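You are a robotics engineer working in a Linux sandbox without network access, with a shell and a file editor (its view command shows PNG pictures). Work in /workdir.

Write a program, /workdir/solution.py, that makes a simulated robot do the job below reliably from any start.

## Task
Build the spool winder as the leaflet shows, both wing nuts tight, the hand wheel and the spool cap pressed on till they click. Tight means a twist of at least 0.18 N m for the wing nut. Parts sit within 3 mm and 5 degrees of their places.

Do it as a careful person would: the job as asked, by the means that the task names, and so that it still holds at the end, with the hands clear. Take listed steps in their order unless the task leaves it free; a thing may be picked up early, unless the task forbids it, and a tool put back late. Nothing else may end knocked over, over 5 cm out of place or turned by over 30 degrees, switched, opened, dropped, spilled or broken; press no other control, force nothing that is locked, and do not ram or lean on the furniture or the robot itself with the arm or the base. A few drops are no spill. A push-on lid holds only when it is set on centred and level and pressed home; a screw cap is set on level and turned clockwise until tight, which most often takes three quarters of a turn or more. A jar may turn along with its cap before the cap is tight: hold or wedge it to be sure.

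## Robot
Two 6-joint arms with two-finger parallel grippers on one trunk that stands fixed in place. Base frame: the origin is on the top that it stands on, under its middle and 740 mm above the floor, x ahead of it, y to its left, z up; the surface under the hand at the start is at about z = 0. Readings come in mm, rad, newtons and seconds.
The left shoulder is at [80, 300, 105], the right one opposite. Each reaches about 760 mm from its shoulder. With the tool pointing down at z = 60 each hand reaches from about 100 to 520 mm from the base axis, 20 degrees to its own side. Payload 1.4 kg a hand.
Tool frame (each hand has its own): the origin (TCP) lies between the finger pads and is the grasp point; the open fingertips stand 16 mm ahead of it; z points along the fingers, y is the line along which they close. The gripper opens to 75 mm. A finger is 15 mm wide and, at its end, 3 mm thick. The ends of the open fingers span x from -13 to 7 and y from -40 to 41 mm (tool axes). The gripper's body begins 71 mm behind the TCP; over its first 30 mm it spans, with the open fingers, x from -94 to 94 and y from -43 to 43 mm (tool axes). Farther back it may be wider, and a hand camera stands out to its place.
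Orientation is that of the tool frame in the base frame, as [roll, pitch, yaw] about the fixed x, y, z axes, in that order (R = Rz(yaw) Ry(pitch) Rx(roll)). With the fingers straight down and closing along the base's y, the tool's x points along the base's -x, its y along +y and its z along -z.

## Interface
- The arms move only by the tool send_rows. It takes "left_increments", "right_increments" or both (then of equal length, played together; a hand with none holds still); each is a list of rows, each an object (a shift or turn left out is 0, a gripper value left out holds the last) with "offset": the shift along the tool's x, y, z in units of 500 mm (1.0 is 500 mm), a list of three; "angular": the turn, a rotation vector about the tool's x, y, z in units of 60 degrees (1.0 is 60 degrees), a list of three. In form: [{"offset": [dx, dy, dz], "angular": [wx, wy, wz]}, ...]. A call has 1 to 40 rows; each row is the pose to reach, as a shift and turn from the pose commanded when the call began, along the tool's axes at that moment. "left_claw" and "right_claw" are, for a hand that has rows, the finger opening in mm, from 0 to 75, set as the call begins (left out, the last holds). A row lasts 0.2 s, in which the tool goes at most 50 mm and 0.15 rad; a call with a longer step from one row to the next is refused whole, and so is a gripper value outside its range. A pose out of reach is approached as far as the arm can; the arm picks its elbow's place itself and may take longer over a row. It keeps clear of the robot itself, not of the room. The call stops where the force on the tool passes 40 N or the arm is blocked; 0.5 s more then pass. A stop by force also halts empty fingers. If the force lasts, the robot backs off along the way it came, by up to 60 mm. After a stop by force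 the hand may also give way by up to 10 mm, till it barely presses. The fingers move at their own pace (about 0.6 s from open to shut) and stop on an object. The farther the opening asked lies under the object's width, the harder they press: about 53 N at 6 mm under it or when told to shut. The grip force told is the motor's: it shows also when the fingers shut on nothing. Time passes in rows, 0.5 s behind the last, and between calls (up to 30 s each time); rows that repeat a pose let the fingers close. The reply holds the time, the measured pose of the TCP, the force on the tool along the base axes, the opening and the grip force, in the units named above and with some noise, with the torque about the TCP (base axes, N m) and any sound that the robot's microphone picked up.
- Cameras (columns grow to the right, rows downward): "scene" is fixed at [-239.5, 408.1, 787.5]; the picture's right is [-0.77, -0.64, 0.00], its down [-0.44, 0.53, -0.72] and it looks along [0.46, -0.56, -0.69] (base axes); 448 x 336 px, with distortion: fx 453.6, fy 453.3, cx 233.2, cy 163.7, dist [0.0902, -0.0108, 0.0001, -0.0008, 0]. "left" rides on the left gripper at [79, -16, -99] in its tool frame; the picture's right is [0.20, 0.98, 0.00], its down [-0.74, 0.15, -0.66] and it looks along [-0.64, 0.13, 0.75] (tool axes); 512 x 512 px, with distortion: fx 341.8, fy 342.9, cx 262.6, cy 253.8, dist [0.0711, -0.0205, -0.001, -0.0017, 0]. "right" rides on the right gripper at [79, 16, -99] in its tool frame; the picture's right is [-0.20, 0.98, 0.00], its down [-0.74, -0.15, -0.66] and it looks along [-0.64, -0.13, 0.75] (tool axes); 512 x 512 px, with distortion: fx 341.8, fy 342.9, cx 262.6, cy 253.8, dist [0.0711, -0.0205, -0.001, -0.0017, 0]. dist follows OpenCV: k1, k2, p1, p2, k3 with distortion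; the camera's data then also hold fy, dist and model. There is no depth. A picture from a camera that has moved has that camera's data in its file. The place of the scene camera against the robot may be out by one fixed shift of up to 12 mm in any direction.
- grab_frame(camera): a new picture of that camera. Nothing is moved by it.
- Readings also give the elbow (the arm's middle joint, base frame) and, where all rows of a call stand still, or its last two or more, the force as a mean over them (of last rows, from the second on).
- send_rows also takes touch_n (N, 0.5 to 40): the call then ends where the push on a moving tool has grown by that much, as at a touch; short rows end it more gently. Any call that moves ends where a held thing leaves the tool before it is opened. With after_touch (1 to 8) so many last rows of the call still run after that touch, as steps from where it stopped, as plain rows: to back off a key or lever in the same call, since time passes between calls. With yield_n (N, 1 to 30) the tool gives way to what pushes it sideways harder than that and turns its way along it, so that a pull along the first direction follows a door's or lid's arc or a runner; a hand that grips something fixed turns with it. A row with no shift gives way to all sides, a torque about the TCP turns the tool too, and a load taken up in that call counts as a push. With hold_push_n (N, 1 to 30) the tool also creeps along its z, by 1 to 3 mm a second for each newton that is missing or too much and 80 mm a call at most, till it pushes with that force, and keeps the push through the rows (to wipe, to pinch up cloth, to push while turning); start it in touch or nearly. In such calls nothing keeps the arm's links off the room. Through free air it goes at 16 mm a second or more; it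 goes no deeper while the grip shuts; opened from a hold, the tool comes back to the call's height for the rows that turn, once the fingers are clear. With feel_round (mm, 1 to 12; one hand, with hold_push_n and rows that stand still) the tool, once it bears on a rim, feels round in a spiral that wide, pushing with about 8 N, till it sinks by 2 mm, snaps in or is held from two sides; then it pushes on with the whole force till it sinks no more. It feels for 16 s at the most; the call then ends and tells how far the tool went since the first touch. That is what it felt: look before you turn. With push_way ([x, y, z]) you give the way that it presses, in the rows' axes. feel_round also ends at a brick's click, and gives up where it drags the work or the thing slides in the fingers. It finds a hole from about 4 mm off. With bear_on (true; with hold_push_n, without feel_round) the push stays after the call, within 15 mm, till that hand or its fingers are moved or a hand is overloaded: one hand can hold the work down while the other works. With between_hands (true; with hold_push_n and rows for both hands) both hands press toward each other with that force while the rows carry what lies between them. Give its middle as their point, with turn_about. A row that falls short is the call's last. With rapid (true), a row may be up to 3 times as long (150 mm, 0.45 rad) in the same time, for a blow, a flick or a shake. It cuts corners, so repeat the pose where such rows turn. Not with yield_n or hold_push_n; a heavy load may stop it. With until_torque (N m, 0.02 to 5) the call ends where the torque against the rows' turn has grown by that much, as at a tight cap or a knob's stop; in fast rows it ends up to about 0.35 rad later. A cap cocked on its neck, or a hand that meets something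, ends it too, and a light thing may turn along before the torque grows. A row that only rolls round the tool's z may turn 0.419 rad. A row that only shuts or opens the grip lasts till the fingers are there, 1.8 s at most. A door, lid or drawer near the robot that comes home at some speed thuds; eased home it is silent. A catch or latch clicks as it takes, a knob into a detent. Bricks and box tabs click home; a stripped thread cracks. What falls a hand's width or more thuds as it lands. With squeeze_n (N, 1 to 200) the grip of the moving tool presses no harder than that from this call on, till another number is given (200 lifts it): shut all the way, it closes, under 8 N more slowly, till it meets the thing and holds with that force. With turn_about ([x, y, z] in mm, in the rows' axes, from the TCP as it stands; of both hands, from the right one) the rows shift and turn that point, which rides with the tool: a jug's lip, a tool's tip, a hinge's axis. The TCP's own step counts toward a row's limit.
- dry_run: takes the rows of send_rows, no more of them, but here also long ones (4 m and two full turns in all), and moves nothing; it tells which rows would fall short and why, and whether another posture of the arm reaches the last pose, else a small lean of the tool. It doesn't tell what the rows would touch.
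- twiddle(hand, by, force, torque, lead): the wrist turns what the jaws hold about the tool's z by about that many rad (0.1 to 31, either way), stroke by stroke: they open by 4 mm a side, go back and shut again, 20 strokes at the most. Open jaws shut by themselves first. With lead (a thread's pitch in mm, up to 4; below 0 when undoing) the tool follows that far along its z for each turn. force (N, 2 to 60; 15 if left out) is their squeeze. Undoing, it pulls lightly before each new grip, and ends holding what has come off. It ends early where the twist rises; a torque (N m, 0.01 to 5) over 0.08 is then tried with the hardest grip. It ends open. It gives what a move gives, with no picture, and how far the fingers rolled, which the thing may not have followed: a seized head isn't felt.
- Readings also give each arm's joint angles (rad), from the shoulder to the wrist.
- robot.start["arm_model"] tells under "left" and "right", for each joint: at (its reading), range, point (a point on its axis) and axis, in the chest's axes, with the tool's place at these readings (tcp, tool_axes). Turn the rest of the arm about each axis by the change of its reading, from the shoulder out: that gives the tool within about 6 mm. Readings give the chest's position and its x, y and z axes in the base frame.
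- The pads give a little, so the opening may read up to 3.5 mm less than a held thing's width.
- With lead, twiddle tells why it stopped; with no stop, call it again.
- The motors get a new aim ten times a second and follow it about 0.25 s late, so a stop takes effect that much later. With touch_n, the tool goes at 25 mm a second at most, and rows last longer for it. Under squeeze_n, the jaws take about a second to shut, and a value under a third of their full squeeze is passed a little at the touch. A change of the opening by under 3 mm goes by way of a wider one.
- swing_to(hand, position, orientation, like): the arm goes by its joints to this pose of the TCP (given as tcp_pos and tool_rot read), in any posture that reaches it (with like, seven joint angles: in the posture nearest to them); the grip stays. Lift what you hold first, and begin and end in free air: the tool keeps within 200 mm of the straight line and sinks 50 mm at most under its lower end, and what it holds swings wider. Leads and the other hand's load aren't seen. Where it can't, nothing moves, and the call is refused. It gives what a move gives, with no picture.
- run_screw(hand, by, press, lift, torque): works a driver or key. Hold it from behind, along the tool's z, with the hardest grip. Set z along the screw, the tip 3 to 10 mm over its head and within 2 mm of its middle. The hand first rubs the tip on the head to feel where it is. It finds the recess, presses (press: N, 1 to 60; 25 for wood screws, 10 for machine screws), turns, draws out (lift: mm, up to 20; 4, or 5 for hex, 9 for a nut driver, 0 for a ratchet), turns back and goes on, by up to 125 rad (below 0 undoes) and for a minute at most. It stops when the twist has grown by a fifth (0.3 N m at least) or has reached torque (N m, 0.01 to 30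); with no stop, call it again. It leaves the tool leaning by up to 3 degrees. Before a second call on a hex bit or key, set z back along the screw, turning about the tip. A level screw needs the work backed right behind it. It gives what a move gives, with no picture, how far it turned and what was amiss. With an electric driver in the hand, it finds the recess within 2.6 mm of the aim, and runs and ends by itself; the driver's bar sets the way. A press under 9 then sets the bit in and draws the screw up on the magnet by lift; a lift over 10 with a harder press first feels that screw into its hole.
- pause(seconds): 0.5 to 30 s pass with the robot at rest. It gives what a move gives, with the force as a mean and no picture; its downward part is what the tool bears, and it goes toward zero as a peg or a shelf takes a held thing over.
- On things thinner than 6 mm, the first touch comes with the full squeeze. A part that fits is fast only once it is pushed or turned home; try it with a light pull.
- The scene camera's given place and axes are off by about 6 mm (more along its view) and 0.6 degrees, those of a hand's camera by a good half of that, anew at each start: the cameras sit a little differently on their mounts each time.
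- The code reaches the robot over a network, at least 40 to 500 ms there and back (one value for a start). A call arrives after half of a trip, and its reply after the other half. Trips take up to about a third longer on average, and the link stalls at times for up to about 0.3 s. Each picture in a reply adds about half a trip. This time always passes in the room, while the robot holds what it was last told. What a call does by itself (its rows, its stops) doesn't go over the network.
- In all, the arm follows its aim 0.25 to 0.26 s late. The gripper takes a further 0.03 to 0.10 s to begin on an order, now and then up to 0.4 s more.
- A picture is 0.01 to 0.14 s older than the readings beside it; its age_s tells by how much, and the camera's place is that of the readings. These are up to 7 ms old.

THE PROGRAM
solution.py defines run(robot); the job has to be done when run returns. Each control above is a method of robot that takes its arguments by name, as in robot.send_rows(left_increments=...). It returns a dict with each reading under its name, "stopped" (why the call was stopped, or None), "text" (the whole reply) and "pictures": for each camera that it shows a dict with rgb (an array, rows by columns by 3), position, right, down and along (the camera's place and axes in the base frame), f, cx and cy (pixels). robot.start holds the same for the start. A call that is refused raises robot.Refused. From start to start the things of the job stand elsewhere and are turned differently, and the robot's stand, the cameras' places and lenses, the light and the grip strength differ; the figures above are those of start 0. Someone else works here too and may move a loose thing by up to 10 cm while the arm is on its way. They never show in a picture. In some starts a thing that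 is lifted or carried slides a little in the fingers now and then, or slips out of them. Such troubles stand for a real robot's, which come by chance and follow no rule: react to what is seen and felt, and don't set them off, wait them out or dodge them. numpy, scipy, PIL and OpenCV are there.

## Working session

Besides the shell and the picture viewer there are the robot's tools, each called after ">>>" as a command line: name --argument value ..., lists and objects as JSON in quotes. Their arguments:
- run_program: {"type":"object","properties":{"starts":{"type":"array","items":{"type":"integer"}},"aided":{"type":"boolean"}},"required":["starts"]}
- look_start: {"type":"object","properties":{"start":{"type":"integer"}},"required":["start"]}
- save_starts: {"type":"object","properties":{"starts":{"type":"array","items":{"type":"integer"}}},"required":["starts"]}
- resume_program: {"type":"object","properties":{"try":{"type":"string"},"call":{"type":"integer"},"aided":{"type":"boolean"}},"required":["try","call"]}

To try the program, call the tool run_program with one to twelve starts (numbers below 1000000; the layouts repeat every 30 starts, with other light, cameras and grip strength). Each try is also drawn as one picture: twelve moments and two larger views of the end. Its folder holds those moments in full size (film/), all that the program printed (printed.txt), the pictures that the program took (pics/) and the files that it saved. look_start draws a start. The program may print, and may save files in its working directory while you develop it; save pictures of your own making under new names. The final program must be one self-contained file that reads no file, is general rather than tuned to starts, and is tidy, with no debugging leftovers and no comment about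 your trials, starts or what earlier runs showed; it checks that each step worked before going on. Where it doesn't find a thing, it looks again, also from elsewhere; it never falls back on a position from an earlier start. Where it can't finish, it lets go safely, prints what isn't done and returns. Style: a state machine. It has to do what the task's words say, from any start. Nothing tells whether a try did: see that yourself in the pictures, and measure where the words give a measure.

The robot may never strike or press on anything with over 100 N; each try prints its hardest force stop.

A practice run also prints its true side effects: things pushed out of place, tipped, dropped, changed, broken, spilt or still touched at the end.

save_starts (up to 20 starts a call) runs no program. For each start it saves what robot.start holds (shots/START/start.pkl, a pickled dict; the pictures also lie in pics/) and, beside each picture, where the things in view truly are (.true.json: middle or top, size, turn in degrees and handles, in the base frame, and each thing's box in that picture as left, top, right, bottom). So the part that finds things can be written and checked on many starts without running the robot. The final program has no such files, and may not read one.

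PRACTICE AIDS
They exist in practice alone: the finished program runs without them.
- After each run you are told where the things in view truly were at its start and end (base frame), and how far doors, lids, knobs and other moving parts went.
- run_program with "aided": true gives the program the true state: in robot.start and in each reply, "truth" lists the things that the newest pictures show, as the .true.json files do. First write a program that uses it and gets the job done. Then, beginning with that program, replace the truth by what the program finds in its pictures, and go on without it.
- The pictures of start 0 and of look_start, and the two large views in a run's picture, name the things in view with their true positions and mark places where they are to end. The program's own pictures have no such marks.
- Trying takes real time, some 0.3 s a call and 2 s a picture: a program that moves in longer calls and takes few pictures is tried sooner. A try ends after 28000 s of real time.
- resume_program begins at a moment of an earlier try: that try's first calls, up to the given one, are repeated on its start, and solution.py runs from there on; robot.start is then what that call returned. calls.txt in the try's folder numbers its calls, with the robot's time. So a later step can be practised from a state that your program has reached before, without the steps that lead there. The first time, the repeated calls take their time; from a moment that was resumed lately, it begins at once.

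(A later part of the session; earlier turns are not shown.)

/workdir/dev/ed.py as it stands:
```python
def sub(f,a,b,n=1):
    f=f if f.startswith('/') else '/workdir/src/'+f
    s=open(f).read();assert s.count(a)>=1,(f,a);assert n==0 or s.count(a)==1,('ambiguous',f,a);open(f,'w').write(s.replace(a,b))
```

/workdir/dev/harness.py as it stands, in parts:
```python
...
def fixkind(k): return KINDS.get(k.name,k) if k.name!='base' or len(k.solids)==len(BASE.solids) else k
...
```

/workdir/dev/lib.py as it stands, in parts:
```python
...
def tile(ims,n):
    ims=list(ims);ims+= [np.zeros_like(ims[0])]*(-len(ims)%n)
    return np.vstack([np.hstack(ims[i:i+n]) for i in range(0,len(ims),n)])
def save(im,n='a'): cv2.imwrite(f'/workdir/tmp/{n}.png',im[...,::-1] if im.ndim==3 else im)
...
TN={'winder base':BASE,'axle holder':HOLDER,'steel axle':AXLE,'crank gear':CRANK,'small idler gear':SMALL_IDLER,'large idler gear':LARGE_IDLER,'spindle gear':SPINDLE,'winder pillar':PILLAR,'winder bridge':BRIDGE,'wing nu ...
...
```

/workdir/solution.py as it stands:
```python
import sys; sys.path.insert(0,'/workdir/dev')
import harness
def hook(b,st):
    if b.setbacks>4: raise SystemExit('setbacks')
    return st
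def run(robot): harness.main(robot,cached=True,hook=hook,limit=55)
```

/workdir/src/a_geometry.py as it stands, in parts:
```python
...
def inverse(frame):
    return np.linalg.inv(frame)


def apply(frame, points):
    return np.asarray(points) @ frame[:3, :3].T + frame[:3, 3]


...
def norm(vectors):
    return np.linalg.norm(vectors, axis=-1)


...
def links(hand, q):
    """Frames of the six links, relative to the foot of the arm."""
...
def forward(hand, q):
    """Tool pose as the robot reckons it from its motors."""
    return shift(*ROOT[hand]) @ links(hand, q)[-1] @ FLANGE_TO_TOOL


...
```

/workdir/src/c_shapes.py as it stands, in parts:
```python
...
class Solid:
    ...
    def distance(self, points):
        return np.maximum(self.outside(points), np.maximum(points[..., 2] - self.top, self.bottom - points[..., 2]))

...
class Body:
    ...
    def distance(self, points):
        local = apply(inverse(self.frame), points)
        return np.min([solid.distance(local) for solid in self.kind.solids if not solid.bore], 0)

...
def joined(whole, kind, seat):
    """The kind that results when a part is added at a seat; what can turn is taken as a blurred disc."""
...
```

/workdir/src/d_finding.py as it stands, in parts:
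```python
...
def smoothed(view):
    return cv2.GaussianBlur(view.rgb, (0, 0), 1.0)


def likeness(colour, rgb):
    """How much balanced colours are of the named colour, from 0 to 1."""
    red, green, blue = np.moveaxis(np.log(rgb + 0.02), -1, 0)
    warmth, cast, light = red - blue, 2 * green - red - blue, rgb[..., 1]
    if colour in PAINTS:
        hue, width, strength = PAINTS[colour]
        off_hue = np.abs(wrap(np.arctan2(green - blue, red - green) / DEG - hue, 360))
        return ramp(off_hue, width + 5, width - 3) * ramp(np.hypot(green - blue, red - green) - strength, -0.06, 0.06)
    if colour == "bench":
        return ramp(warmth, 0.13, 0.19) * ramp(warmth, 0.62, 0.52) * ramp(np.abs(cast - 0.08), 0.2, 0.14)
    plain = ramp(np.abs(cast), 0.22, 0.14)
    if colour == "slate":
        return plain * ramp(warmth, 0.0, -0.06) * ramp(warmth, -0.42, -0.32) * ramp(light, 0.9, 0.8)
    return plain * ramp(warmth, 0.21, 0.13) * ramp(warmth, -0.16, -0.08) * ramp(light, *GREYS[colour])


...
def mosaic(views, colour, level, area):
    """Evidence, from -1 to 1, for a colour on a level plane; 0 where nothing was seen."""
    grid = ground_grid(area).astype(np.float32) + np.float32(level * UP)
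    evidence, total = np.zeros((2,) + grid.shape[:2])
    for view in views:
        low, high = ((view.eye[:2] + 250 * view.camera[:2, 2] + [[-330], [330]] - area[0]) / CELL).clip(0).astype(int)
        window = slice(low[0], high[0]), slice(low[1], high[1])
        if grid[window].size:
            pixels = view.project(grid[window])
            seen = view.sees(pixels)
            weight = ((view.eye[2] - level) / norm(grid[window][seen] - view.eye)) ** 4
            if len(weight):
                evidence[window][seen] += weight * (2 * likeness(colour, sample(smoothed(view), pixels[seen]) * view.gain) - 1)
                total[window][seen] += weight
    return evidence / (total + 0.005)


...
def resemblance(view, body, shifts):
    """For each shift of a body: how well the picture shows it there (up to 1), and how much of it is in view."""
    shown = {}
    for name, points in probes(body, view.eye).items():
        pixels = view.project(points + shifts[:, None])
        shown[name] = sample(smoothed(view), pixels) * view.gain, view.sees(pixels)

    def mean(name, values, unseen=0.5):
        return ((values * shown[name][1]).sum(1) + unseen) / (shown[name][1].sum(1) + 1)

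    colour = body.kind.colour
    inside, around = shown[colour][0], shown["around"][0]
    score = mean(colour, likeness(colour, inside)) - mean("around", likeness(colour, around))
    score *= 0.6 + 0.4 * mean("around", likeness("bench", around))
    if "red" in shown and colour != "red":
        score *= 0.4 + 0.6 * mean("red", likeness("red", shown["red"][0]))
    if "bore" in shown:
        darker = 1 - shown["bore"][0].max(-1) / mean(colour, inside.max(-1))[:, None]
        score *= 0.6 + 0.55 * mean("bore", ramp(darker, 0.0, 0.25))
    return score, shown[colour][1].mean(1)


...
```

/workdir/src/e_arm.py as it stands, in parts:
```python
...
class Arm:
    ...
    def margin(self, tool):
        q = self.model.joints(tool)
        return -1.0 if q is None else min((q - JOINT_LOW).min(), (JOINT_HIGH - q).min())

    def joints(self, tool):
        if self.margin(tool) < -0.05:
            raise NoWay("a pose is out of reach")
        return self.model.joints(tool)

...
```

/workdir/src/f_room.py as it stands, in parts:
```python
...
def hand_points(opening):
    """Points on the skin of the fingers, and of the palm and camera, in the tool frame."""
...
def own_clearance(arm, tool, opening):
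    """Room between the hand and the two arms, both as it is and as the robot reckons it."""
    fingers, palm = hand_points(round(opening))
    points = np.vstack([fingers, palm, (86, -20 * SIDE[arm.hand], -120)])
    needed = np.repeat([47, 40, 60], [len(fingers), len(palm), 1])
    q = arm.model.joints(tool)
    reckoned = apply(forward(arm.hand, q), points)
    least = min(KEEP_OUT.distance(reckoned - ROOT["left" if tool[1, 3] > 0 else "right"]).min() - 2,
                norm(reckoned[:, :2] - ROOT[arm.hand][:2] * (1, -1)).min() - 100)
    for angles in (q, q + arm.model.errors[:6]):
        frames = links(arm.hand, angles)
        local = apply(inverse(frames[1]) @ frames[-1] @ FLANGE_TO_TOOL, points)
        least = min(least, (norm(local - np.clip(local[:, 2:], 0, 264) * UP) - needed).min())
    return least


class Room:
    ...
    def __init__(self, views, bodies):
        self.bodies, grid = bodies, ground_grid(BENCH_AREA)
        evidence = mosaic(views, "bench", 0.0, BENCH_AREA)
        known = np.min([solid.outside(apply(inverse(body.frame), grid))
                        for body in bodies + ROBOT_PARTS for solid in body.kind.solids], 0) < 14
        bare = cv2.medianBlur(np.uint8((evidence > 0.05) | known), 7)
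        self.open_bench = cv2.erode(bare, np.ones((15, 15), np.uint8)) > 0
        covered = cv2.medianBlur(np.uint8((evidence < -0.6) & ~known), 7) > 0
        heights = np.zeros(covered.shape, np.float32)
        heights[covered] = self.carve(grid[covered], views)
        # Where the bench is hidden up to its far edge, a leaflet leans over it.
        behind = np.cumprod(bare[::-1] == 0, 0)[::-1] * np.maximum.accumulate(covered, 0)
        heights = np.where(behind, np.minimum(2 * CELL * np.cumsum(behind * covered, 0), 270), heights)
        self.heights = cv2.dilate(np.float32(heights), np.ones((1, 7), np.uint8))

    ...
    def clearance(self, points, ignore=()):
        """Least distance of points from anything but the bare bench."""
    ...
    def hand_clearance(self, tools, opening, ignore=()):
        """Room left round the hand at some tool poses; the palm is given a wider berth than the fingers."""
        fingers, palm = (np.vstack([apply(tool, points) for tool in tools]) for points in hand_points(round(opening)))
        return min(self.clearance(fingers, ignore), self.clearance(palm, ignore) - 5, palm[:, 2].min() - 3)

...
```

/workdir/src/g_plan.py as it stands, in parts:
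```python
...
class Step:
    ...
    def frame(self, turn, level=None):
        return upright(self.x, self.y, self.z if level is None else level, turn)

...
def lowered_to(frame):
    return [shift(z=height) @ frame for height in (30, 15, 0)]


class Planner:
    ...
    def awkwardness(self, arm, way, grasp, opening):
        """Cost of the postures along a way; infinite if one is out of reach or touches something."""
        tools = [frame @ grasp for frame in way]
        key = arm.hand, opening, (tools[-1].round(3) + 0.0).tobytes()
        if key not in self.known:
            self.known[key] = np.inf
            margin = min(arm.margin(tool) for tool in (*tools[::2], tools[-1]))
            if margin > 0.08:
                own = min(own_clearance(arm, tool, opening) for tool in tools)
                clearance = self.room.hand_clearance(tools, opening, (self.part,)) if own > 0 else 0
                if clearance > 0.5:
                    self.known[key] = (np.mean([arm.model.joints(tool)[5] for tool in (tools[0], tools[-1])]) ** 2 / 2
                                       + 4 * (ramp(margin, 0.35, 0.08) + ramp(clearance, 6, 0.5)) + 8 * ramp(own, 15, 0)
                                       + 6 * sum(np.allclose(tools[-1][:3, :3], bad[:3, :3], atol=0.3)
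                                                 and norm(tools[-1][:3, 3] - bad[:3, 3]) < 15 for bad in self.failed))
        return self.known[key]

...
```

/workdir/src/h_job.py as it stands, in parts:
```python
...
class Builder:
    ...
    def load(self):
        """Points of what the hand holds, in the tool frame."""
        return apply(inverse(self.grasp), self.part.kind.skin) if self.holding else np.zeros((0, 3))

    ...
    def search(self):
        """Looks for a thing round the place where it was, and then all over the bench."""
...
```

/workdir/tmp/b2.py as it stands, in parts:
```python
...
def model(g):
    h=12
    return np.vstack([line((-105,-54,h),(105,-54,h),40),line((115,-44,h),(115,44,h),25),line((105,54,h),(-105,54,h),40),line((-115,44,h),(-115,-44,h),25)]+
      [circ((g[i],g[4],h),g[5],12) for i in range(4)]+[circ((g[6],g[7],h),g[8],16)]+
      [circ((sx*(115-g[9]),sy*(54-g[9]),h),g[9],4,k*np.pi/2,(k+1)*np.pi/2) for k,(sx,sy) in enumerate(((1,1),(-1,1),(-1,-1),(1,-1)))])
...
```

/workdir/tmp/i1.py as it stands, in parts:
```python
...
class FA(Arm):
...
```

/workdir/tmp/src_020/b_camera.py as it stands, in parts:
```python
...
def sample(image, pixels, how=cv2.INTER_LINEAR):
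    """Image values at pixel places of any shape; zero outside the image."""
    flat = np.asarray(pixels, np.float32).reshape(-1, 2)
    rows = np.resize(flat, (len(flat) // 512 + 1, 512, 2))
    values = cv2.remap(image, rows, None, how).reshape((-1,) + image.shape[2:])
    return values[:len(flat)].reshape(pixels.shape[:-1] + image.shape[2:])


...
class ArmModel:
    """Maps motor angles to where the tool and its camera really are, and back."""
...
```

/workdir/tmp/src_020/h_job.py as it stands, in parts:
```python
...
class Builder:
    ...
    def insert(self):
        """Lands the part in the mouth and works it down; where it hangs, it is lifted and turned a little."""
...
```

```bash
cd /workdir; ls runs/021*; cat runs/021*/solution.py | head -60; cat runs/021*/out.txt | head -60; ls -t tmp/*.py | head -20
```

```text
runs/021_start0:
calls.txt
dry.pkl
film
film.png
pics
printed.txt
solution.py

runs/021_start1:
calls.txt
dry.pkl
film
film.png
pics
printed.txt
solution.py

runs/021_start2:
calls.txt
dry.pkl
film
film.png
pics
printed.txt
solution.py
import sys; sys.path.insert(0,'/workdir/dev')
from lib import *
def run(robot):
    st=int(os.getcwd().split('start')[-1]);rng=np.random.default_rng(st);op=(26,40,60)[st%3]
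    a=Arm(robot,'right');a.swing(backward('right',around('right',230,0,100)));a.set_fingers(op);T0=forward('right',a.aim);out=[];t0=time.time()
    while time.time()-t0<270:
        b,tilt,yaw,z=rng.uniform(-90,90),rng.uniform(-40,45),rng.uniform(-115,115),rng.choice([2,2,15,25,50,100])
        P=[around('right',r,b,z,tilt,yaw)@shift(z=-16) for r in [230,215,200,190,180,170]+list(range(165,49,-5))]
        P=[p for p in P if a.margin(p)>0.02]
        if len(P)<5: continue
        S=[inverse(T0)@p for p in P]
        try: r=robot.dry_run(right_increments=[{"offset":(s[:3,3]/500).tolist(),"angular":(rotvec(s)/(60*DEG)).tolist()} for s in S]);out.append((op,(b,tilt,yaw,z),P,r['text']))
        except robot.Refused as e: pass
    pickle.dump(out,open('dry.pkl','wb'));print(len(out))
import sys; sys.path.insert(0,'/workdir/dev')
from lib import *
def run(robot):
    st=int(os.getcwd().split('start')[-1]);rng=np.random.default_rng(st);op=(26,40,60)[st%3]
    a=Arm(robot,'right');a.swing(backward('right',around('right',230,0,100)));a.set_fingers(op);T0=forward('right',a.aim);out=[];t0=time.time()
    while time.time()-t0<270:
        b,tilt,yaw,z=rng.uniform(-90,90),rng.uniform(-40,45),rng.uniform(-115,115),rng.choice([2,2,15,25,50,100])
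        P=[around('right',r,b,z,tilt,yaw)@shift(z=-16) for r in [230,215,200,190,180,170]+list(range(165,49,-5))]
        P=[p for p in P if a.margin(p)>0.02]
        if len(P)<5: continue
        S=[inverse(T0)@p for p in P]
        try: r=robot.dry_run(right_increments=[{"offset":(s[:3,3]/500).tolist(),"angular":(rotvec(s)/(60*DEG)).tolist()} for s in S]);out.append((op,(b,tilt,yaw,z),P,r['text']))
        except robot.Refused as e: pass
    pickle.dump(out,open('dry.pkl','wb'));print(len(out))
import sys; sys.path.insert(0,'/workdir/dev')
from lib import *
def run(robot):
    st=int(os.getcwd().split('start')[-1]);rng=np.random.default_rng(st);op=(26,40,60)[st%3]
    a=Arm(robot,'right');a.swing(backward('right',around('right',230,0,100)));a.set_fingers(op);T0=forward('right',a.aim);out=[];t0=time.time()
    while time.time()-t0<270:
        b,tilt,yaw,z=rng.uniform(-90,90),rng.uniform(-40,45),rng.uniform(-115,115),rng.choice([2,2,15,25,50,100])
        P=[around('right',r,b,z,tilt,yaw)@shift(z=-16) for r in [230,215,200,190,180,170]+list(range(165,49,-5))]
        P=[p for p in P if a.margin(p)>0.02]
        if len(P)<5: continue
        S=[inverse(T0)@p for p in P]
        try: r=robot.dry_run(right_increments=[{"offset":(s[:3,3]/500).tolist(),"angular":(rotvec(s)/(60*DEG)).tolist()} for s in S]);out.append((op,(b,tilt,yaw,z),P,r['text']))
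        except robot.Refused as e: pass
    pickle.dump(out,open('dry.pkl','wb'));print(len(out))
tmp/i1.py
tmp/e.py
tmp/d5.py
tmp/d4.py
tmp/d3.py
tmp/d2.py
tmp/y1.py
tmp/d1.py
tmp/sl.py
tmp/x1.py
tmp/st.py
tmp/w9.py
tmp/w8.py
tmp/w7.py
tmp/w6.py
tmp/w5.py
tmp/w4.py
tmp/w3.py
tmp/w2.py
tmp/w1.pycat: 'runs/021*/out.txt': No such file or directory
```

```bash
cd /workdir; cat > tmp/k1.py <<'EOF'
import sys,re; sys.path.insert(0,'tmp')
from i1 import *
a=FA('right',ArmModel('right'))
D=sum((pickle.load(open(f'runs/021_start{i}/dry.pkl','rb')) for i in range(3)),[])
print(len(D));print(next(d[3] for d in D if 'meet' in d[3])[:500])
def terms(tool,op):
    fingers,palm=hand_points(op);q=a.model.joints(tool);fr=links('right',q)
    def up(P):
        l=apply(inverse(fr[1])@fr[-1]@FLANGE_TO_TOOL,P);return norm(l-np.clip(l[:,2:],0,264)*UP).min()
    return [KEEP_OUT.distance(apply(tool,fingers)-ROOT['right']).min(),KEEP_OUT.distance(apply(tool,palm)-ROOT['right']).min(),up(fingers),up(np.array([(86,20,-120)])),up(palm[(palm[:,0]<40)&(palm[:,2]>-110)]),up(palm[palm[:,0]>40]),up(palm[palm[:,2]<-110])]
ok,bad=[],[]
for op,par,P,t in D:
    m=re.search(r'rows? (\d+)',t.split('fall short')[1]) if 'fall short' in t else None
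    n=int(m.group(1))-1 if m else len(P)
    if n>0: ok.append(terms(P[n-1],op))
    if n<len(P): bad.append(terms(P[n],op))
ok,bad=np.array(ok),np.array(bad);print(len(ok),len(bad))
print('box-f box-p up-f up-cam up-palm up-camside up-wrist')
for p in (0,1,3,10): print(p,np.percentile(ok,p,0))
m=(bad[:,0]>2)&(bad[:,2]>47)&(bad[:,3]>60);print(m.sum());print(bad[m][:25])
EOF
python3 tmp/k1.py
```

```text
1492
right hand would fall short: row 18, 19, 20, 21, 22, 23, 24, 25, 26, 27, 28, 29, 30 (row 18: the arm would meet the robot's body; short by 4.0 mm and 0.0 rad; no clear posture reaches the last pose from here)
1402 1347
box-f box-p up-f up-cam up-palm up-camside up-wrist
0 [-15.1  -23.74  40.45  49.43  27.91   1.32  81.67]
1 [-12.05 -13.67  42.85  52.9   30.82   5.45  90.68]
3 [-7.78 -3.77 44.61 55.68 36.38  8.31 99.47]
10 [ -3.91  12.78  46.61  60.8   43.66  21.09 112.73]
349
[[ 21.59  23.68  56.11 144.17  50.75  72.77 111.05]
 [ 51.55  16.95 155.44  92.55 137.92  91.63 165.58]
 [ 95.79  -5.99 143.    85.54 124.4   71.63 172.09]
 [ 83.99  67.49 163.95  88.6  142.2   55.34 233.1 ]
 [ 87.99  84.23 178.81 162.31 168.45 140.98 236.45]
 [ 73.69  82.08 159.66 216.19 160.07 182.15 186.57]
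 [ 69.04  -5.58 172.06  83.84 151.83  79.29 204.44]
 [  2.56   1.8   82.05 146.81  75.57  77.61 103.99]
 [ 93.01  87.57 174.99 161.83 164.87 139.15 238.04]
 [ 23.44  33.12  48.3  101.83  42.7   54.82 122.74]
 [ 39.36  15.46  50.24  83.75  30.44   7.55 130.08]
 [ 48.56 -14.16 150.48  74.39 132.25  81.01 167.77]
 [ 50.1   28.37 149.89  60.28 128.06  41.41 223.88]
 [ 22.11  27.15  81.06  61.64  62.93  34.31 187.07]
 [ 78.3    2.24 175.54  83.75 154.79  76.58 215.26]
 [ 83.74  88.01 180.93 131.4  163.84 101.3  266.9 ]
 [  8.83  21.84  50.88 101.6   34.42  24.95 134.02]
 [  2.36  32.2   52.85 159.64  48.75  87.63 101.4 ]
 [ 21.2   31.28  53.52 153.59  49.39  80.34 106.25]
 [100.01  85.29 195.71 138.41 177.53 109.5  275.14]
 [ 10.69  25.81  60.67 149.61  56.16 103.84  95.21]
 [ 37.88  48.43  66.26  60.05  51.69  34.16 182.43]
 [ 19.78  30.7   51.58 159.36  47.05  89.13  98.96]
 [ 87.17  78.29 177.56 174.15 169.28 154.41 228.8 ]
 [ 51.02  38.13  89.67  62.53  69.98  36.57 178.26]]
```

```bash
cd /workdir; cat > tmp/e.py <<'EOF'
import sys;sys.path.insert(0,'dev')
from ed import sub
f='f_room.py'
sub(f,'''    points = np.vstack([fingers, palm, (86, -20 * SIDE[arm.hand], -120)])
    needed = np.repeat([47, 40, 60], [len(fingers), len(palm), 1])
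    q = arm.model.joints(tool)
    reckoned = apply(forward(arm.hand, q), points)
''','''    q = arm.joints(tool)
    reckoned = apply(forward(arm.hand, q), np.vstack([fingers, palm]))
''')
sub(f,'''    for angles in (q, q + arm.model.errors[:6]):
''','''    groups = fingers, palm[palm[:, 0] < 40], [(86, -20 * SIDE[arm.hand], -120)]
    points, needed = np.vstack(groups), np.repeat([47, 38, 60], [len(group) for group in groups])
    for angles in (q, q + arm.model.errors[:6]):
''')
sub('g_plan.py','''            margin = min(arm.margin(tool) for tool in (*tools[::2], tools[-1]))
''','''            margin = min(arm.margin(tool) for tool in tools) if arm.margin(tools[-1]) > 0.08 else 0
''')
EOF
python3 tmp/e.py; (python3 tmp/i1.py 0 1 2 3 4 5 6 7 8 9 10 11 > tmp/o0.txt 2>&1 & python3 tmp/i1.py 12 13 14 16 18 19 20 21 22 23 26 28 > tmp/o1.txt 2>&1; wait); cat tmp/o0.txt tmp/o1.txt
```

```text
0 18s  idl:l26/4.6 pil:l40/7.3 nut:Fl26/1.9[450. -50.]>r10/0.2Wr10/4.0
1 19s 
2 18s  nut:Fl10/0.6[350. -50.]>r10/0.2Wr10/4.0
3 20s  nut:Fl26/3.5[ 200. -150.]>r10/0.1Wr10/4.0
4 20s  idl:r-0/5.3 cap:NONE[ 623. -523.]
5 19s 
6 19s  cap:NONE[ 122. -361.]
7 27s  pil:r18/5.9 bri:Fl10/1.3[350. -50.]>r10/0.6 nut:Fl10/20.8[250.   0.]>r-0/10.2WNONE
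8 20s  nut:Fl10/0.5[250.  50.]>r10/0.1Wr10/4.0
9 19s  axl:r-12/8.2 pil:r40/7.2 bri:r-0/7.1 nut:r33/4.9Wr10/4.0
10 22s  nut:Fl18/2.3[450.   0.]>r18/0.7Wr-0/2.9 cap:r-36/18.7
11 19s  pos:r-24/11.3
12 18s  axl:r-12/5.1 idl:l-0/5.9 nut:Fl10/0.9[250. 100.]>r10/0.1Wr10/4.0 pos:r-12/6.3
13 22s  cap:r40/6.6 rol:NONE[ 298. -305.]
14 17s 
16 20s  nut:Fl18/1.2[ 250. -150.]>r10/0.2Wr10/4.7
18 18s 
19 50s  nut:NONE[278. 192.]Wr18/9.4
20 24s  pil:MISSING nut:Fl-12/6.0[200.  50.]>r10/0.0Wr10/4.0 cap:r-36/18.4
21 18s  nut:l10/4.0Wr10/5.0 rol:r-12/4.3
22 16s  idl:r-12/7.2 spo:r40/5.5
23 15s  pos:r-12/5.6
26 19s 
28 18s  pil:l-24/16.4 nut:Fl-0/1.0[250. 100.]>r10/0.1Wr10/4.0
```

```bash
cd /workdir; cat > tmp/k2.py <<'EOF'
import sys; sys.path.insert(0,'tmp')
from i1 import *
def terms(room,arm,tools,op,part):
    m=min(arm.margin(t) for t in tools)
    if m<0.03: return None
    fingers,palm=hand_points(round(op));R=[]
    for tool in tools:
        q=arm.joints(tool);F=forward(arm.hand,q)
        def up(P):
            o=[]
            for an in (q,q+arm.model.errors[:6]):
                fr=links(arm.hand,an);l=apply(inverse(fr[1])@fr[-1]@FLANGE_TO_TOOL,P);o.append(norm(l-np.clip(l[:,2:],0,264)*UP).min())
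            return min(o)
        root=ROOT['left' if tool[1,3]>0 else 'right']
        R.append([KEEP_OUT.distance(apply(F,fingers)-root).min()-2,KEEP_OUT.distance(apply(F,palm)-root).min()-2,up(fingers)-47,up(palm[palm[:,0]<40])-38,up(np.array([(86,-20*SIDE[arm.hand],-120)]))-60,norm(apply(F,np.vstack([fingers,palm]))[:,:2]-ROOT[arm.hand][:2]*(1,-1)).min()-100,room.clearance(apply(tool,fingers),(part,)),room.clearance(apply(tool,palm),(part,))-5])
    return np.r_[(m-.08)*100,np.min(R,0)]
def show(tag,C):
    C=sorted([c for c in C if c[-1] is not None],key=lambda c:-c[-1].min());print(tag)
    for c in C[:3]: print('   ',c[0].hand,round(c[1]/DEG),round(c[2]/DEG),c[-1].round())
def setup(st,i):
    V,M,T=load(st);room=pickle.load(open(f'tmp/R{st}.pkl','rb'))
    for x in room.bodies: x.kind=harness.fixkind(x.kind)
    base=next(b for b in room.bodies if b.kind is BASE)
    for s in LEAFLET[:i]:
        room.bodies.remove(next(b for b in room.bodies if b.kind is s.kind));base.kind=joined(base.kind,s.kind,s.frame(0))
    return room,base,[FA(h,M[h]) for h in M],LEAFLET[i]
if __name__=='__main__':
  print('joint box-f box-p up-f up-p up-cam other room-f room-p')
  for st,i in ((4,16),(6,16),(7,11),(7,12),(13,18),(19,11),(19,12)):
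    room,base,arms,s=setup(st,i);p=next(b for b in room.bodies if b.kind is s.kind);h=HOLDS[s.kind]
    print('==',st,s.kind.name,p.place,'seat',(base.frame@s.frame(0))[:3,3])
    if s.kind is not NUT: show('pick',[(a,t,w,terms(room,a,[f@h.tool(w,t) for f in lowered_to(p.frame)],h.wide,p)) for a in arms for t in TILTS for w in h.turns])
    if st>6: show('seat',[(a,t,w,terms(room,a,[base.frame@f@h.tool(0,t) for f in s.way(w)],h.loose,p)) for a in arms for t in TILTS for w in s.turns])
EOF
python3 tmp/k2.py
```

```text
joint box-f box-p up-f up-p up-cam other room-f room-p
== 4 spool cap [ 623. -523.    0.] seat [ 338.5 -271.5   72.8]
pick
    right 46 15 [ 45. 458. 375. 297. 207. 249. 817. -49. -27.]
    right 40 15 [  8. 463. 377. 262. 211. 203. 817. -55. -46.]
    right 46 0 [ 67. 467. 371. 329. 217. 262. 782. -57. -40.]
== 6 spool cap [ 121.5 -361.     0. ] seat [ 364.31 -387.58   72.8 ]
pick
    right -36 -30 [ 19. -15.  24.  14.  30. -20. 516.   5.  20.]
    right -36 -45 [ 19. -21.  21.  19.  35. -15. 520.   1.  29.]
    right -36 15 [ 22.  -5.  30. -11.  -3. -22. 501.   6.  12.]
== 7 wing nut [371.5 189.    0. ] seat [ 276.11 -122.36   37.9 ]
seat
    right 0 -105 [ 26. 142.  93. 155. 158.  91. 258.   7.  45.]
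    right 0 -90 [ 33. 140.  93. 166. 162.  90. 260.   7.  45.]
    right 0 -75 [ 33. 125.  93. 165. 163.  89. 258.   7.  45.]
== 7 wing nut [306.5 200.    0. ] seat [  79.14 -157.09   37.9 ]
seat
    right 0 -60 [ 26.  13.  79.  32.  42.   1. 249.   3.  29.]
    right 0 -15 [ 20.  17.  79.  26.  36.   1. 249.   3.  29.]
    right 0 -45 [ 26.  16.  79.  40.  43.   0. 251.   4.  29.]
== 13 guide roller [ 297.5 -305.     0. ] seat [227.56  13.43  51.2 ]
pick
    right 26 -60 [ 52. 129.  81.  94.  99. 133. 398. -23.   1.]
    left 46 -45 [ 17. 110.  40. 301. 217. 247.   4. -25.  -6.]
    right 46 -45 [ 29. 112.  49.  82.  83.  99. 381. -25.  -6.]
seat
    left -24 -135 [ 18. 150. 151. 181. 168. 265. 206.   8.  45.]
    left -24 -165 [ 18. 175. 172. 181. 187. 208. 188.   8.  36.]
    left -24 -15 [ 24. 137. 134. 180. 165. 235. 169.   8.  30.]
== 19 wing nut [278.5 192.5   0. ] seat [286.38 -49.24  37.9 ]
seat
    right 0 -90 [ 25. 187. 116. 199. 168. 113. 196.   7.  45.]
    right 0 -75 [ 31. 188. 117. 199. 178. 114. 197.   7.  45.]
    right 0 -60 [ 31. 175. 114. 201. 171. 112. 197.   7.  45.]
== 19 wing nut [193.5  76.    0. ] seat [ 87.63 -71.53  37.9 ]
seat
    right 18 -30 [ 23.  78.  61. 116. 110.  39. 188.   7.  -2.]
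    right 10 -15 [  8.  78.  73. 114. 117.  54. 175.   7.  -2.]
    right 10 -30 [ 34.  81.  73. 120. 117.  51. 175.   7.  -3.]
```

View /workdir/tmp/a0.png

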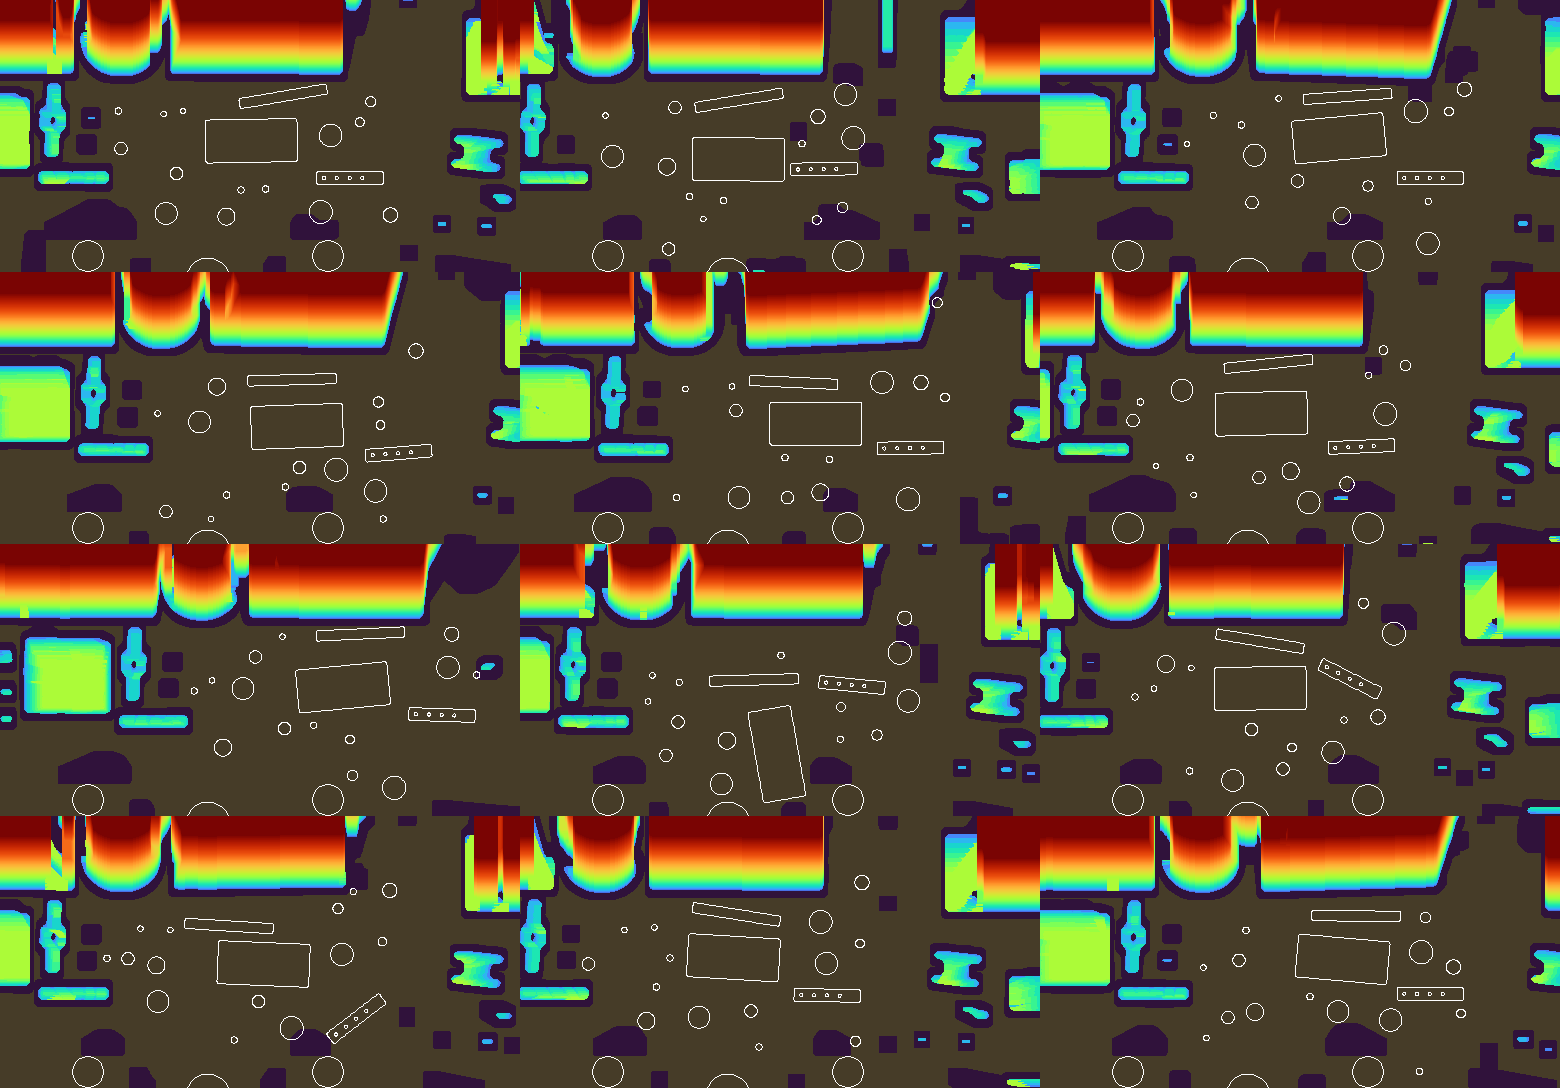

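```bash
cd /workdir; cat > tmp/e.py <<'EOF'
import sys;sys.path.insert(0,'dev')
from ed import sub
f='f_room.py'
sub(f,'''        # Where the bench is hidden up to its far edge, a leaflet leans over it.
''','''        # Where the bench is hidden from a line across it up to its far edge, a leaflet leans over it.
''')
sub(f,'''        heights = np.where(behind, np.minimum(2 * CELL * np.cumsum(behind * covered, 0), 270), heights)
''','''        foot = behind.argmax(0)
        across = np.min([np.abs(foot - np.roll(foot, by)) for by in (-4, 4)], 0) < 3
        heights = np.where(behind, across * np.minimum(2 * CELL * np.cumsum(behind * covered, 0), 270), heights)
''')
sub(f,'self.clearance(palm, ignore) - 5,','self.clearance(palm, ignore) / 2,')
sub(f,'''    for angles in (q, q + arm.model.errors[:6]):
''','''    for angles, allowance in ((q, 0), (q + arm.model.errors[:6], 6)):
''')
sub(f,'''- needed).min())''','''- needed).min() + allowance)''')
sub(f,'[47, 38, 60]','[47, 38, 56]')
EOF
python3 tmp/e.py; python3 tmp/i1.py 13 4 7 19 6 10; cat > tmp/k3.py <<'EOF'
import sys; sys.path.insert(0,'tmp')
from k2 import *
for st,i in ((6,16),(10,16),(20,16)):
    try: room,base,arms,s=setup(st,i)
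    except StopIteration: room,base,arms,s=setup(st,0);s=LEAFLET[i]
    p=next(b for b in room.bodies if b.kind is s.kind);h=HOLDS[s.kind];print(st,p.place,arms[1].model.errors[:6]*1000)
    C=[(t,w,terms(room,arms[1],[f@h.tool(w*DEG,t*DEG) for f in lowered_to(p.frame)],h.wide,p)) for t in range(-42,48,4) for w in range(-180,180,10)]
    C=sorted([c for c in C if c[-1] is not None],key=lambda c:-c[-1].min())
    for c in C[:7]: print('  ',c[0],c[1],c[-1].round())
EOF
python3 tmp/k3.py
```

```text
13 22s  cap:r40/6.6 rol:NONE[ 298. -305.]
4 20s  idl:r-0/5.3 cap:NONE[ 623. -523.]
7 26s  pil:r18/5.9 bri:Fl10/1.3[350. -50.]>r10/0.6 nut:Fl10/13.2[250.   0.]>r-0/6.4WNONE
19 25s  nut:Fl10/7.4[200.  50.]>r10/3.7Wr10/5.0
6 20s  cap:NONE[ 122. -361.]
10 22s  nut:Fl18/2.3[450.   0.]>r18/0.7Wr-0/2.9 cap:r-36/18.7
6 [ 121.5 -361.     0. ] [  2.74  -2.17  -8.04  98.84 -13.55  10.52]
   -42 -30 [ 16. -16.  26.  15.  35. -13. 524.   1.  13.]
   -42 -20 [ 17. -11.  29.  11.  30. -16. 521.  -3.  10.]
   -38 -30 [ 18. -15.  23.  14.  32. -18. 518.   3.  17.]
   -42 -10 [ 18.  -6.  29.   7.  23. -18. 518.  -3.  10.]
   -38 -40 [ 18. -19.  22.  18.  36. -15. 521.   2.  25.]
   -34 -40 [ 20. -19.  23.  17.  32. -20. 514.   1.  24.]
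   -34 20 [ 23.  -6.  24. -17. -10. -20. 488.   5.  16.]
10 [ 137.  -318.5    0. ] [-15.44  12.45   1.72   6.31 -48.46  46.03]
   -42 -40 [  9.   3.  38.  20.  39.   4. 493.  10.  16.]
   -38 -40 [ 11.   3.  34.  19.  35.   1. 484.  11.  17.]
   -42 -30 [  8.   7.  40.  24.  43.   1. 489.   2.   2.]
   -26 -50 [ 17.  -1.  30.   8.  14.  -0. 460.  10.  33.]
   -30 -50 [ 15.  -1.  28.  10.  19.   1. 469.  11.  30.]
   -42 -50 [ 10.  -1.  28.  16.  32.   7. 497.  11.  26.]
   -34 -50 [ 13.  -1.  27.  13.  24.   3. 478.  11.  31.]
20 [ 134. -351.    0.] [ 0.05 15.14 -5.27 23.16  1.77 12.69]
   -42 -30 [  8.   5.  37.  35.  55.   3. 519.  13.  34.]
   -42 -40 [  8.   2.  34.  36.  55.   6. 524.  11.  44.]
   -38 -40 [ 11.   2.  30.  36.  52.   3. 516.  10.  44.]
   -42 -50 [  8.   0.  27.  33.  53.  10. 530.   8.  45.]
   -34 -50 [ 13.   0.  25.  32.  46.   3. 511.   8.  45.]
   -38 -50 [ 11.  -0.  29.  32.  50.   7. 520.   8.  45.]
   -30 -50 [ 16.   0.  27.  31.  42.  -1. 502.   8.  45.]
```

View /workdir/tmp/a13.png

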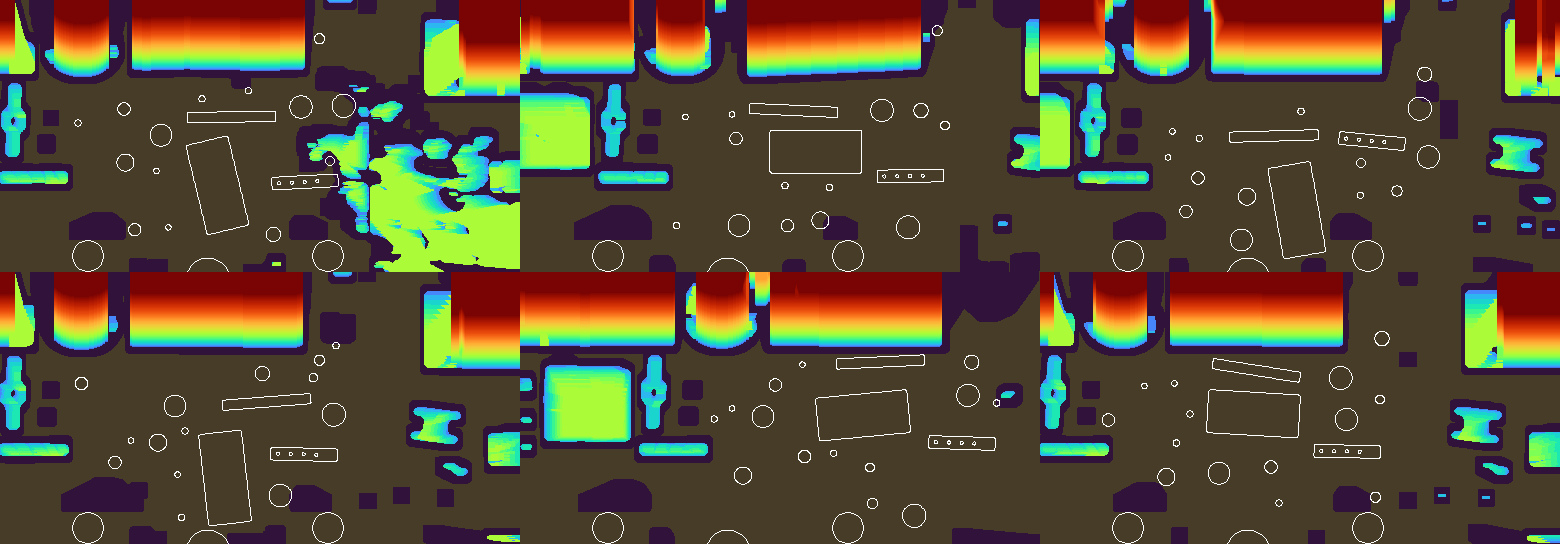

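```bash
cd /workdir; cat > tmp/k4.py <<'EOF'
import sys; sys.path.insert(0,'dev')
from lib import *
V,M,T=load(13);R=[v for v in V if v.hand=='right']
save(tile([cv2.resize(R[i].rgb,(400,400)) for i in (0,1,8,9,10,11,7,14)],4))
print(1/R[0].gain,1/V[0].gain)
for i in (8,9,10):
    v=R[i];print(i,[v.rgb[y-3:y+3,x-3:x+3].mean((0,1)).round() for y in (60,200) for x in (60,256,450)])
for st in (0,1,2,3,4,5,6,7,8,9,10,11,12,13,14,16,18,19,20,21,22,23,26,28):
    V,M,T=load(st);o=''
    for h in SIDE:
        P=np.concatenate([v.rgb[:200:4,::4].reshape(-1,3) for v in V if v.hand==h]);o+=f' {(BENCH_COLOUR/M[h].gain).round()} sat {np.mean(P[:,0]>250):.2f} max {np.percentile(P,99.9,0).round()}'
    print(st,o)
EOF
python3 tmp/k4.py
```

```text
[297.5  278.38 252.8 ] [243.75 227.03 204.8 ]
8 [array([255., 247., 199.]), array([254., 254., 219.]), array([254., 239., 185.]), array([236., 182., 127.]), array([254., 246., 181.]), array([254., 223., 221.])]
9 [array([254., 238., 183.]), array([255., 255., 254.]), array([254., 254., 212.]), array([255., 253., 206.]), array([255., 254., 201.]), array([254., 250., 185.])]
10 [array([161., 139., 117.]), array([159., 129.,  91.]), array([254., 245., 192.]), array([181., 161., 137.]), array([254., 254., 221.]), array([253., 254., 208.])]
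0  [178. 163. 129.] sat 0.00 max [255. 255. 249.] [184. 164. 130.] sat 0.06 max [255. 251. 228.]
1  [163. 143. 104.] sat 0.00 max [225. 204. 178.] [169. 141. 101.] sat 0.00 max [239. 209. 181.]
2  [135. 118.  88.] sat 0.00 max [208. 195. 176.] [157. 140. 109.] sat 0.00 max [233. 223. 204.]
3  [190. 169. 134.] sat 0.03 max [255. 253. 239.] [190. 167. 134.] sat 0.00 max [246. 235. 222.]
4  [172. 149. 111.] sat 0.00 max [241. 225. 203.] [190. 161. 123.] sat 0.06 max [255. 248. 223.]
5  [173. 159. 127.] sat 0.00 max [240. 236. 218.] [161. 148. 119.] sat 0.00 max [215. 213. 205.]
6  [180. 165. 133.] sat 0.00 max [251. 244. 237.] [203. 178. 147.] sat 0.03 max [255. 255. 249.]
7  [204. 176. 137.] sat 0.01 max [255. 249. 231.] [205. 171. 129.] sat 0.03 max [255. 249. 227.]
8  [177. 162. 126.] sat 0.00 max [237. 228. 215.] [196. 170. 131.] sat 0.00 max [254. 242. 219.]
9  [182. 164. 129.] sat 0.00 max [246. 242. 226.] [188. 168. 135.] sat 0.00 max [240. 235. 224.]
10  [175. 147. 111.] sat 0.00 max [242. 209. 185.] [173. 154. 120.] sat 0.00 max [238. 231. 214.]
11  [158. 142. 106.] sat 0.00 max [221. 204. 183.] [147. 127.  96.] sat 0.00 max [230. 212. 188.]
12  [176. 155. 110.] sat 0.00 max [238. 218. 188.] [185. 155. 113.] sat 0.00 max [254. 228. 199.]
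13  [195. 168. 128.] sat 0.01 max [255. 255. 234.] [238. 206. 158.] sat 0.38 max [255. 255. 255.]
14  [158. 137.  98.] sat 0.00 max [230. 216. 199.] [172. 147. 108.] sat 0.00 max [249. 228. 199.]
16  [183. 169. 136.] sat 0.00 max [254. 245. 224.] [210. 189. 154.] sat 0.11 max [255. 255. 255.]
18  [173. 152. 116.] sat 0.00 max [230. 224. 214.] [203. 183. 148.] sat 0.01 max [255. 254. 244.]
19  [201. 178. 148.] sat 0.02 max [255. 248. 236.] [207. 182. 155.] sat 0.02 max [255. 255. 255.]
20  [155. 141. 113.] sat 0.00 max [215. 206. 200.] [159. 147. 119.] sat 0.00 max [214. 215. 209.]
21  [163. 146. 111.] sat 0.00 max [221. 217. 207.] [189. 168. 130.] sat 0.00 max [255. 255. 250.]
22  [159. 146. 116.] sat 0.00 max [219. 216. 209.] [141. 130. 105.] sat 0.00 max [211. 211. 206.]
23  [136. 126.  97.] sat 0.00 max [188. 185. 176.] [154. 138. 109.] sat 0.00 max [230. 224. 211.]
26  [146. 132. 108.] sat 0.00 max [206. 201. 204.] [159. 150. 125.] sat 0.00 max [229. 228. 222.]
28  [185. 175. 137.] sat 0.00 max [250. 249. 235.] [169. 149. 117.] sat 0.00 max [232. 223. 213.]
```

View /workdir/tmp/a.png

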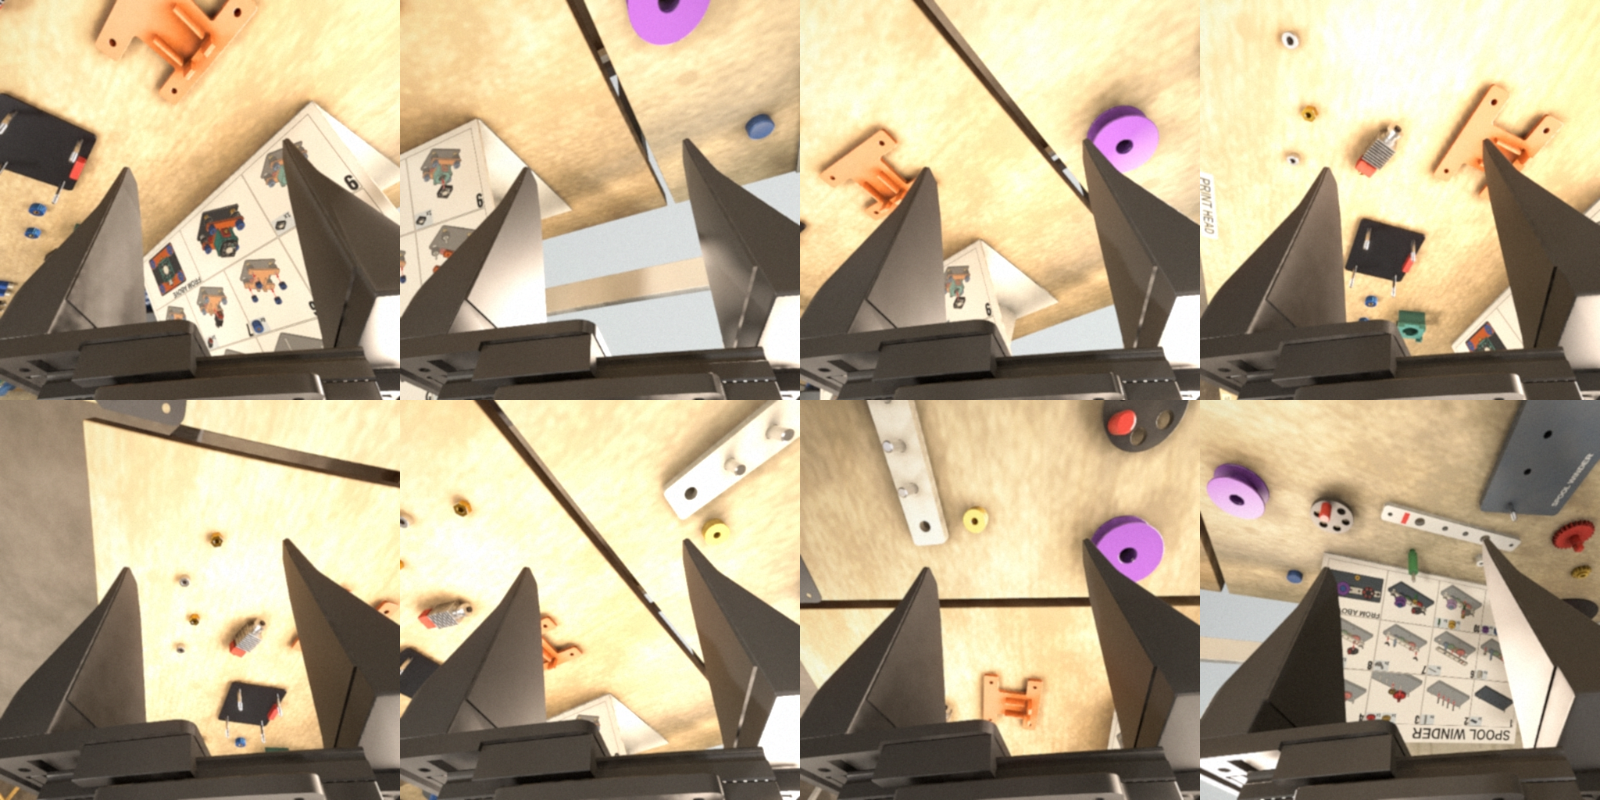

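```bash
cd /workdir; cat > tmp/e.py <<'EOF'
import sys;sys.path.insert(0,'dev')
from ed import sub
f='d_finding.py'
sub(f,'''def likeness(colour, rgb):''','''def tints(view, pixels):
    """Balanced colours at pixel places; channels that are burnt out are made up to between white and wood."""
    raw = sample(smoothed(view), pixels)
    rgb = raw * view.gain
    for channel, ratio in ((1, 1.12), (0, 1.06)):
        rgb[..., channel] = np.maximum(rgb[..., channel], (raw[..., channel] > 250) * ratio * rgb[..., channel + 1])
    return rgb


def likeness(colour, rgb):''')
sub(f,'sample(smoothed(view), pixels[seen]) * view.gain','tints(view, pixels[seen])')
sub(f,'sample(smoothed(view), pixels) * view.gain, view','tints(view, pixels), view')
sub('f_room.py','sample(smoothed(view), pixels[seen]) * view.gain','tints(view, pixels[seen])')
EOF
python3 tmp/e.py; python3 tmp/d4.py 13 16 4 0; python3 tmp/i1.py 13 16 4; cat > tmp/k5.py <<'EOF'
import sys; sys.path.insert(0,'dev')
from lib import *
L=pickle.load(open('tmp/layouts.pkl','rb'));o=[]
for st in range(30):
    try: P=[(n,f[:2,3]) for n,f in pickle.load(open(f'tmp/B{st}.pkl','rb'))]
    except: P=[(t['name'],np.array(t['centre'][:2])) for t in (L[st].values() if isinstance(L[st],dict) else L[st]) if t['name'] in TN];print(st,'partial',len(P))
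    for n,p in P:
        r=min(norm(p-R[:2]) for R in ROOT.values())
        if r<125 or r>520 or norm(p)<130: o.append(f'{st} {n} {p.round()} r{r:.0f};')
print(*o)
EOF
python3 tmp/k5.py
```

```text
13 17 24s  wing nut@[131.  99.] e145 s0.62; hand wheel@[ 432. -233.] e999 s0.42; | rivals wing nut 0.28/0.62 wing nut 0.25/0.62
16 17 25s  guide roller@[ 548. -488.] e1 s0.46; | rivals wing nut 0.21/0.60 guide post 0.16/0.90
4 17 22s  wing nut@[408. 106.] e2 s0.49; | rivals wing nut 0.23/0.49 guide post 0.19/0.80
0 17 23s  spool cap@[ 446. -407.] e999 s0.44; | rivals guide post 0.25/0.94 wing nut 0.23/0.59
13 19s  cap:r40/6.6
16 18s  nut:Fl18/1.2[ 250. -150.]>r10/0.2Wr10/4.7
4 18s  idl:r-0/5.3 cap:NONE[ 623. -523.]
15 partial 16
17 partial 16
24 partial 16
25 partial 16
27 partial 14
29 partial 16
0 spool [ 170. -282.] r111; 1 guide roller [ 150. -222.] r119; 1 spool cap [ 182. -286.] r122; 2 large idler [ 160. -235.] r119; 3 wing nut [82. -8.] r293; 4 large idler [ 149. -231.] r113; 4 spool cap [ 623. -523.] r606; 5 collar [ 170. -248.] r122; 6 spool cap [ 122. -361.] r87; 7 crank gear [100.  16.] r286; 8 crank gear [109.  38.] r267; 10 spool cap [ 137. -318.] r79; 12 small idler [148. 221.] r118; 12 guide post [ 160. -348.] r111; 13 spool cap [ 603. -278.] r543; 16 guide roller [ 548. -488.] r522; 18 guide roller [ 148. -214.] r123; 19 pillar [86. 66.] r235; 20 spool cap [ 134. -351.] r90; 21 guide roller [ 160. -258.] r109; 22 spool [ 571. -611.] r598; 22 large idler [ 162. -331.] r106; 23 guide post [ 152. -276.] r95; 23 pillar [114. -52.] r254; 25 guide roller [ 133. -229.] r102; 26 collar [ 530. -644.] r582; 27 guide post [ 143. -216.] r118; 28 collar [ 595. -340.] r536; 28 wing nut [169. 239.] r125; 28 pillar [105.  25.] r279; 28 pillar [162. 280.] r103; 29 winder pillar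 [113.  -8.] r297;
```

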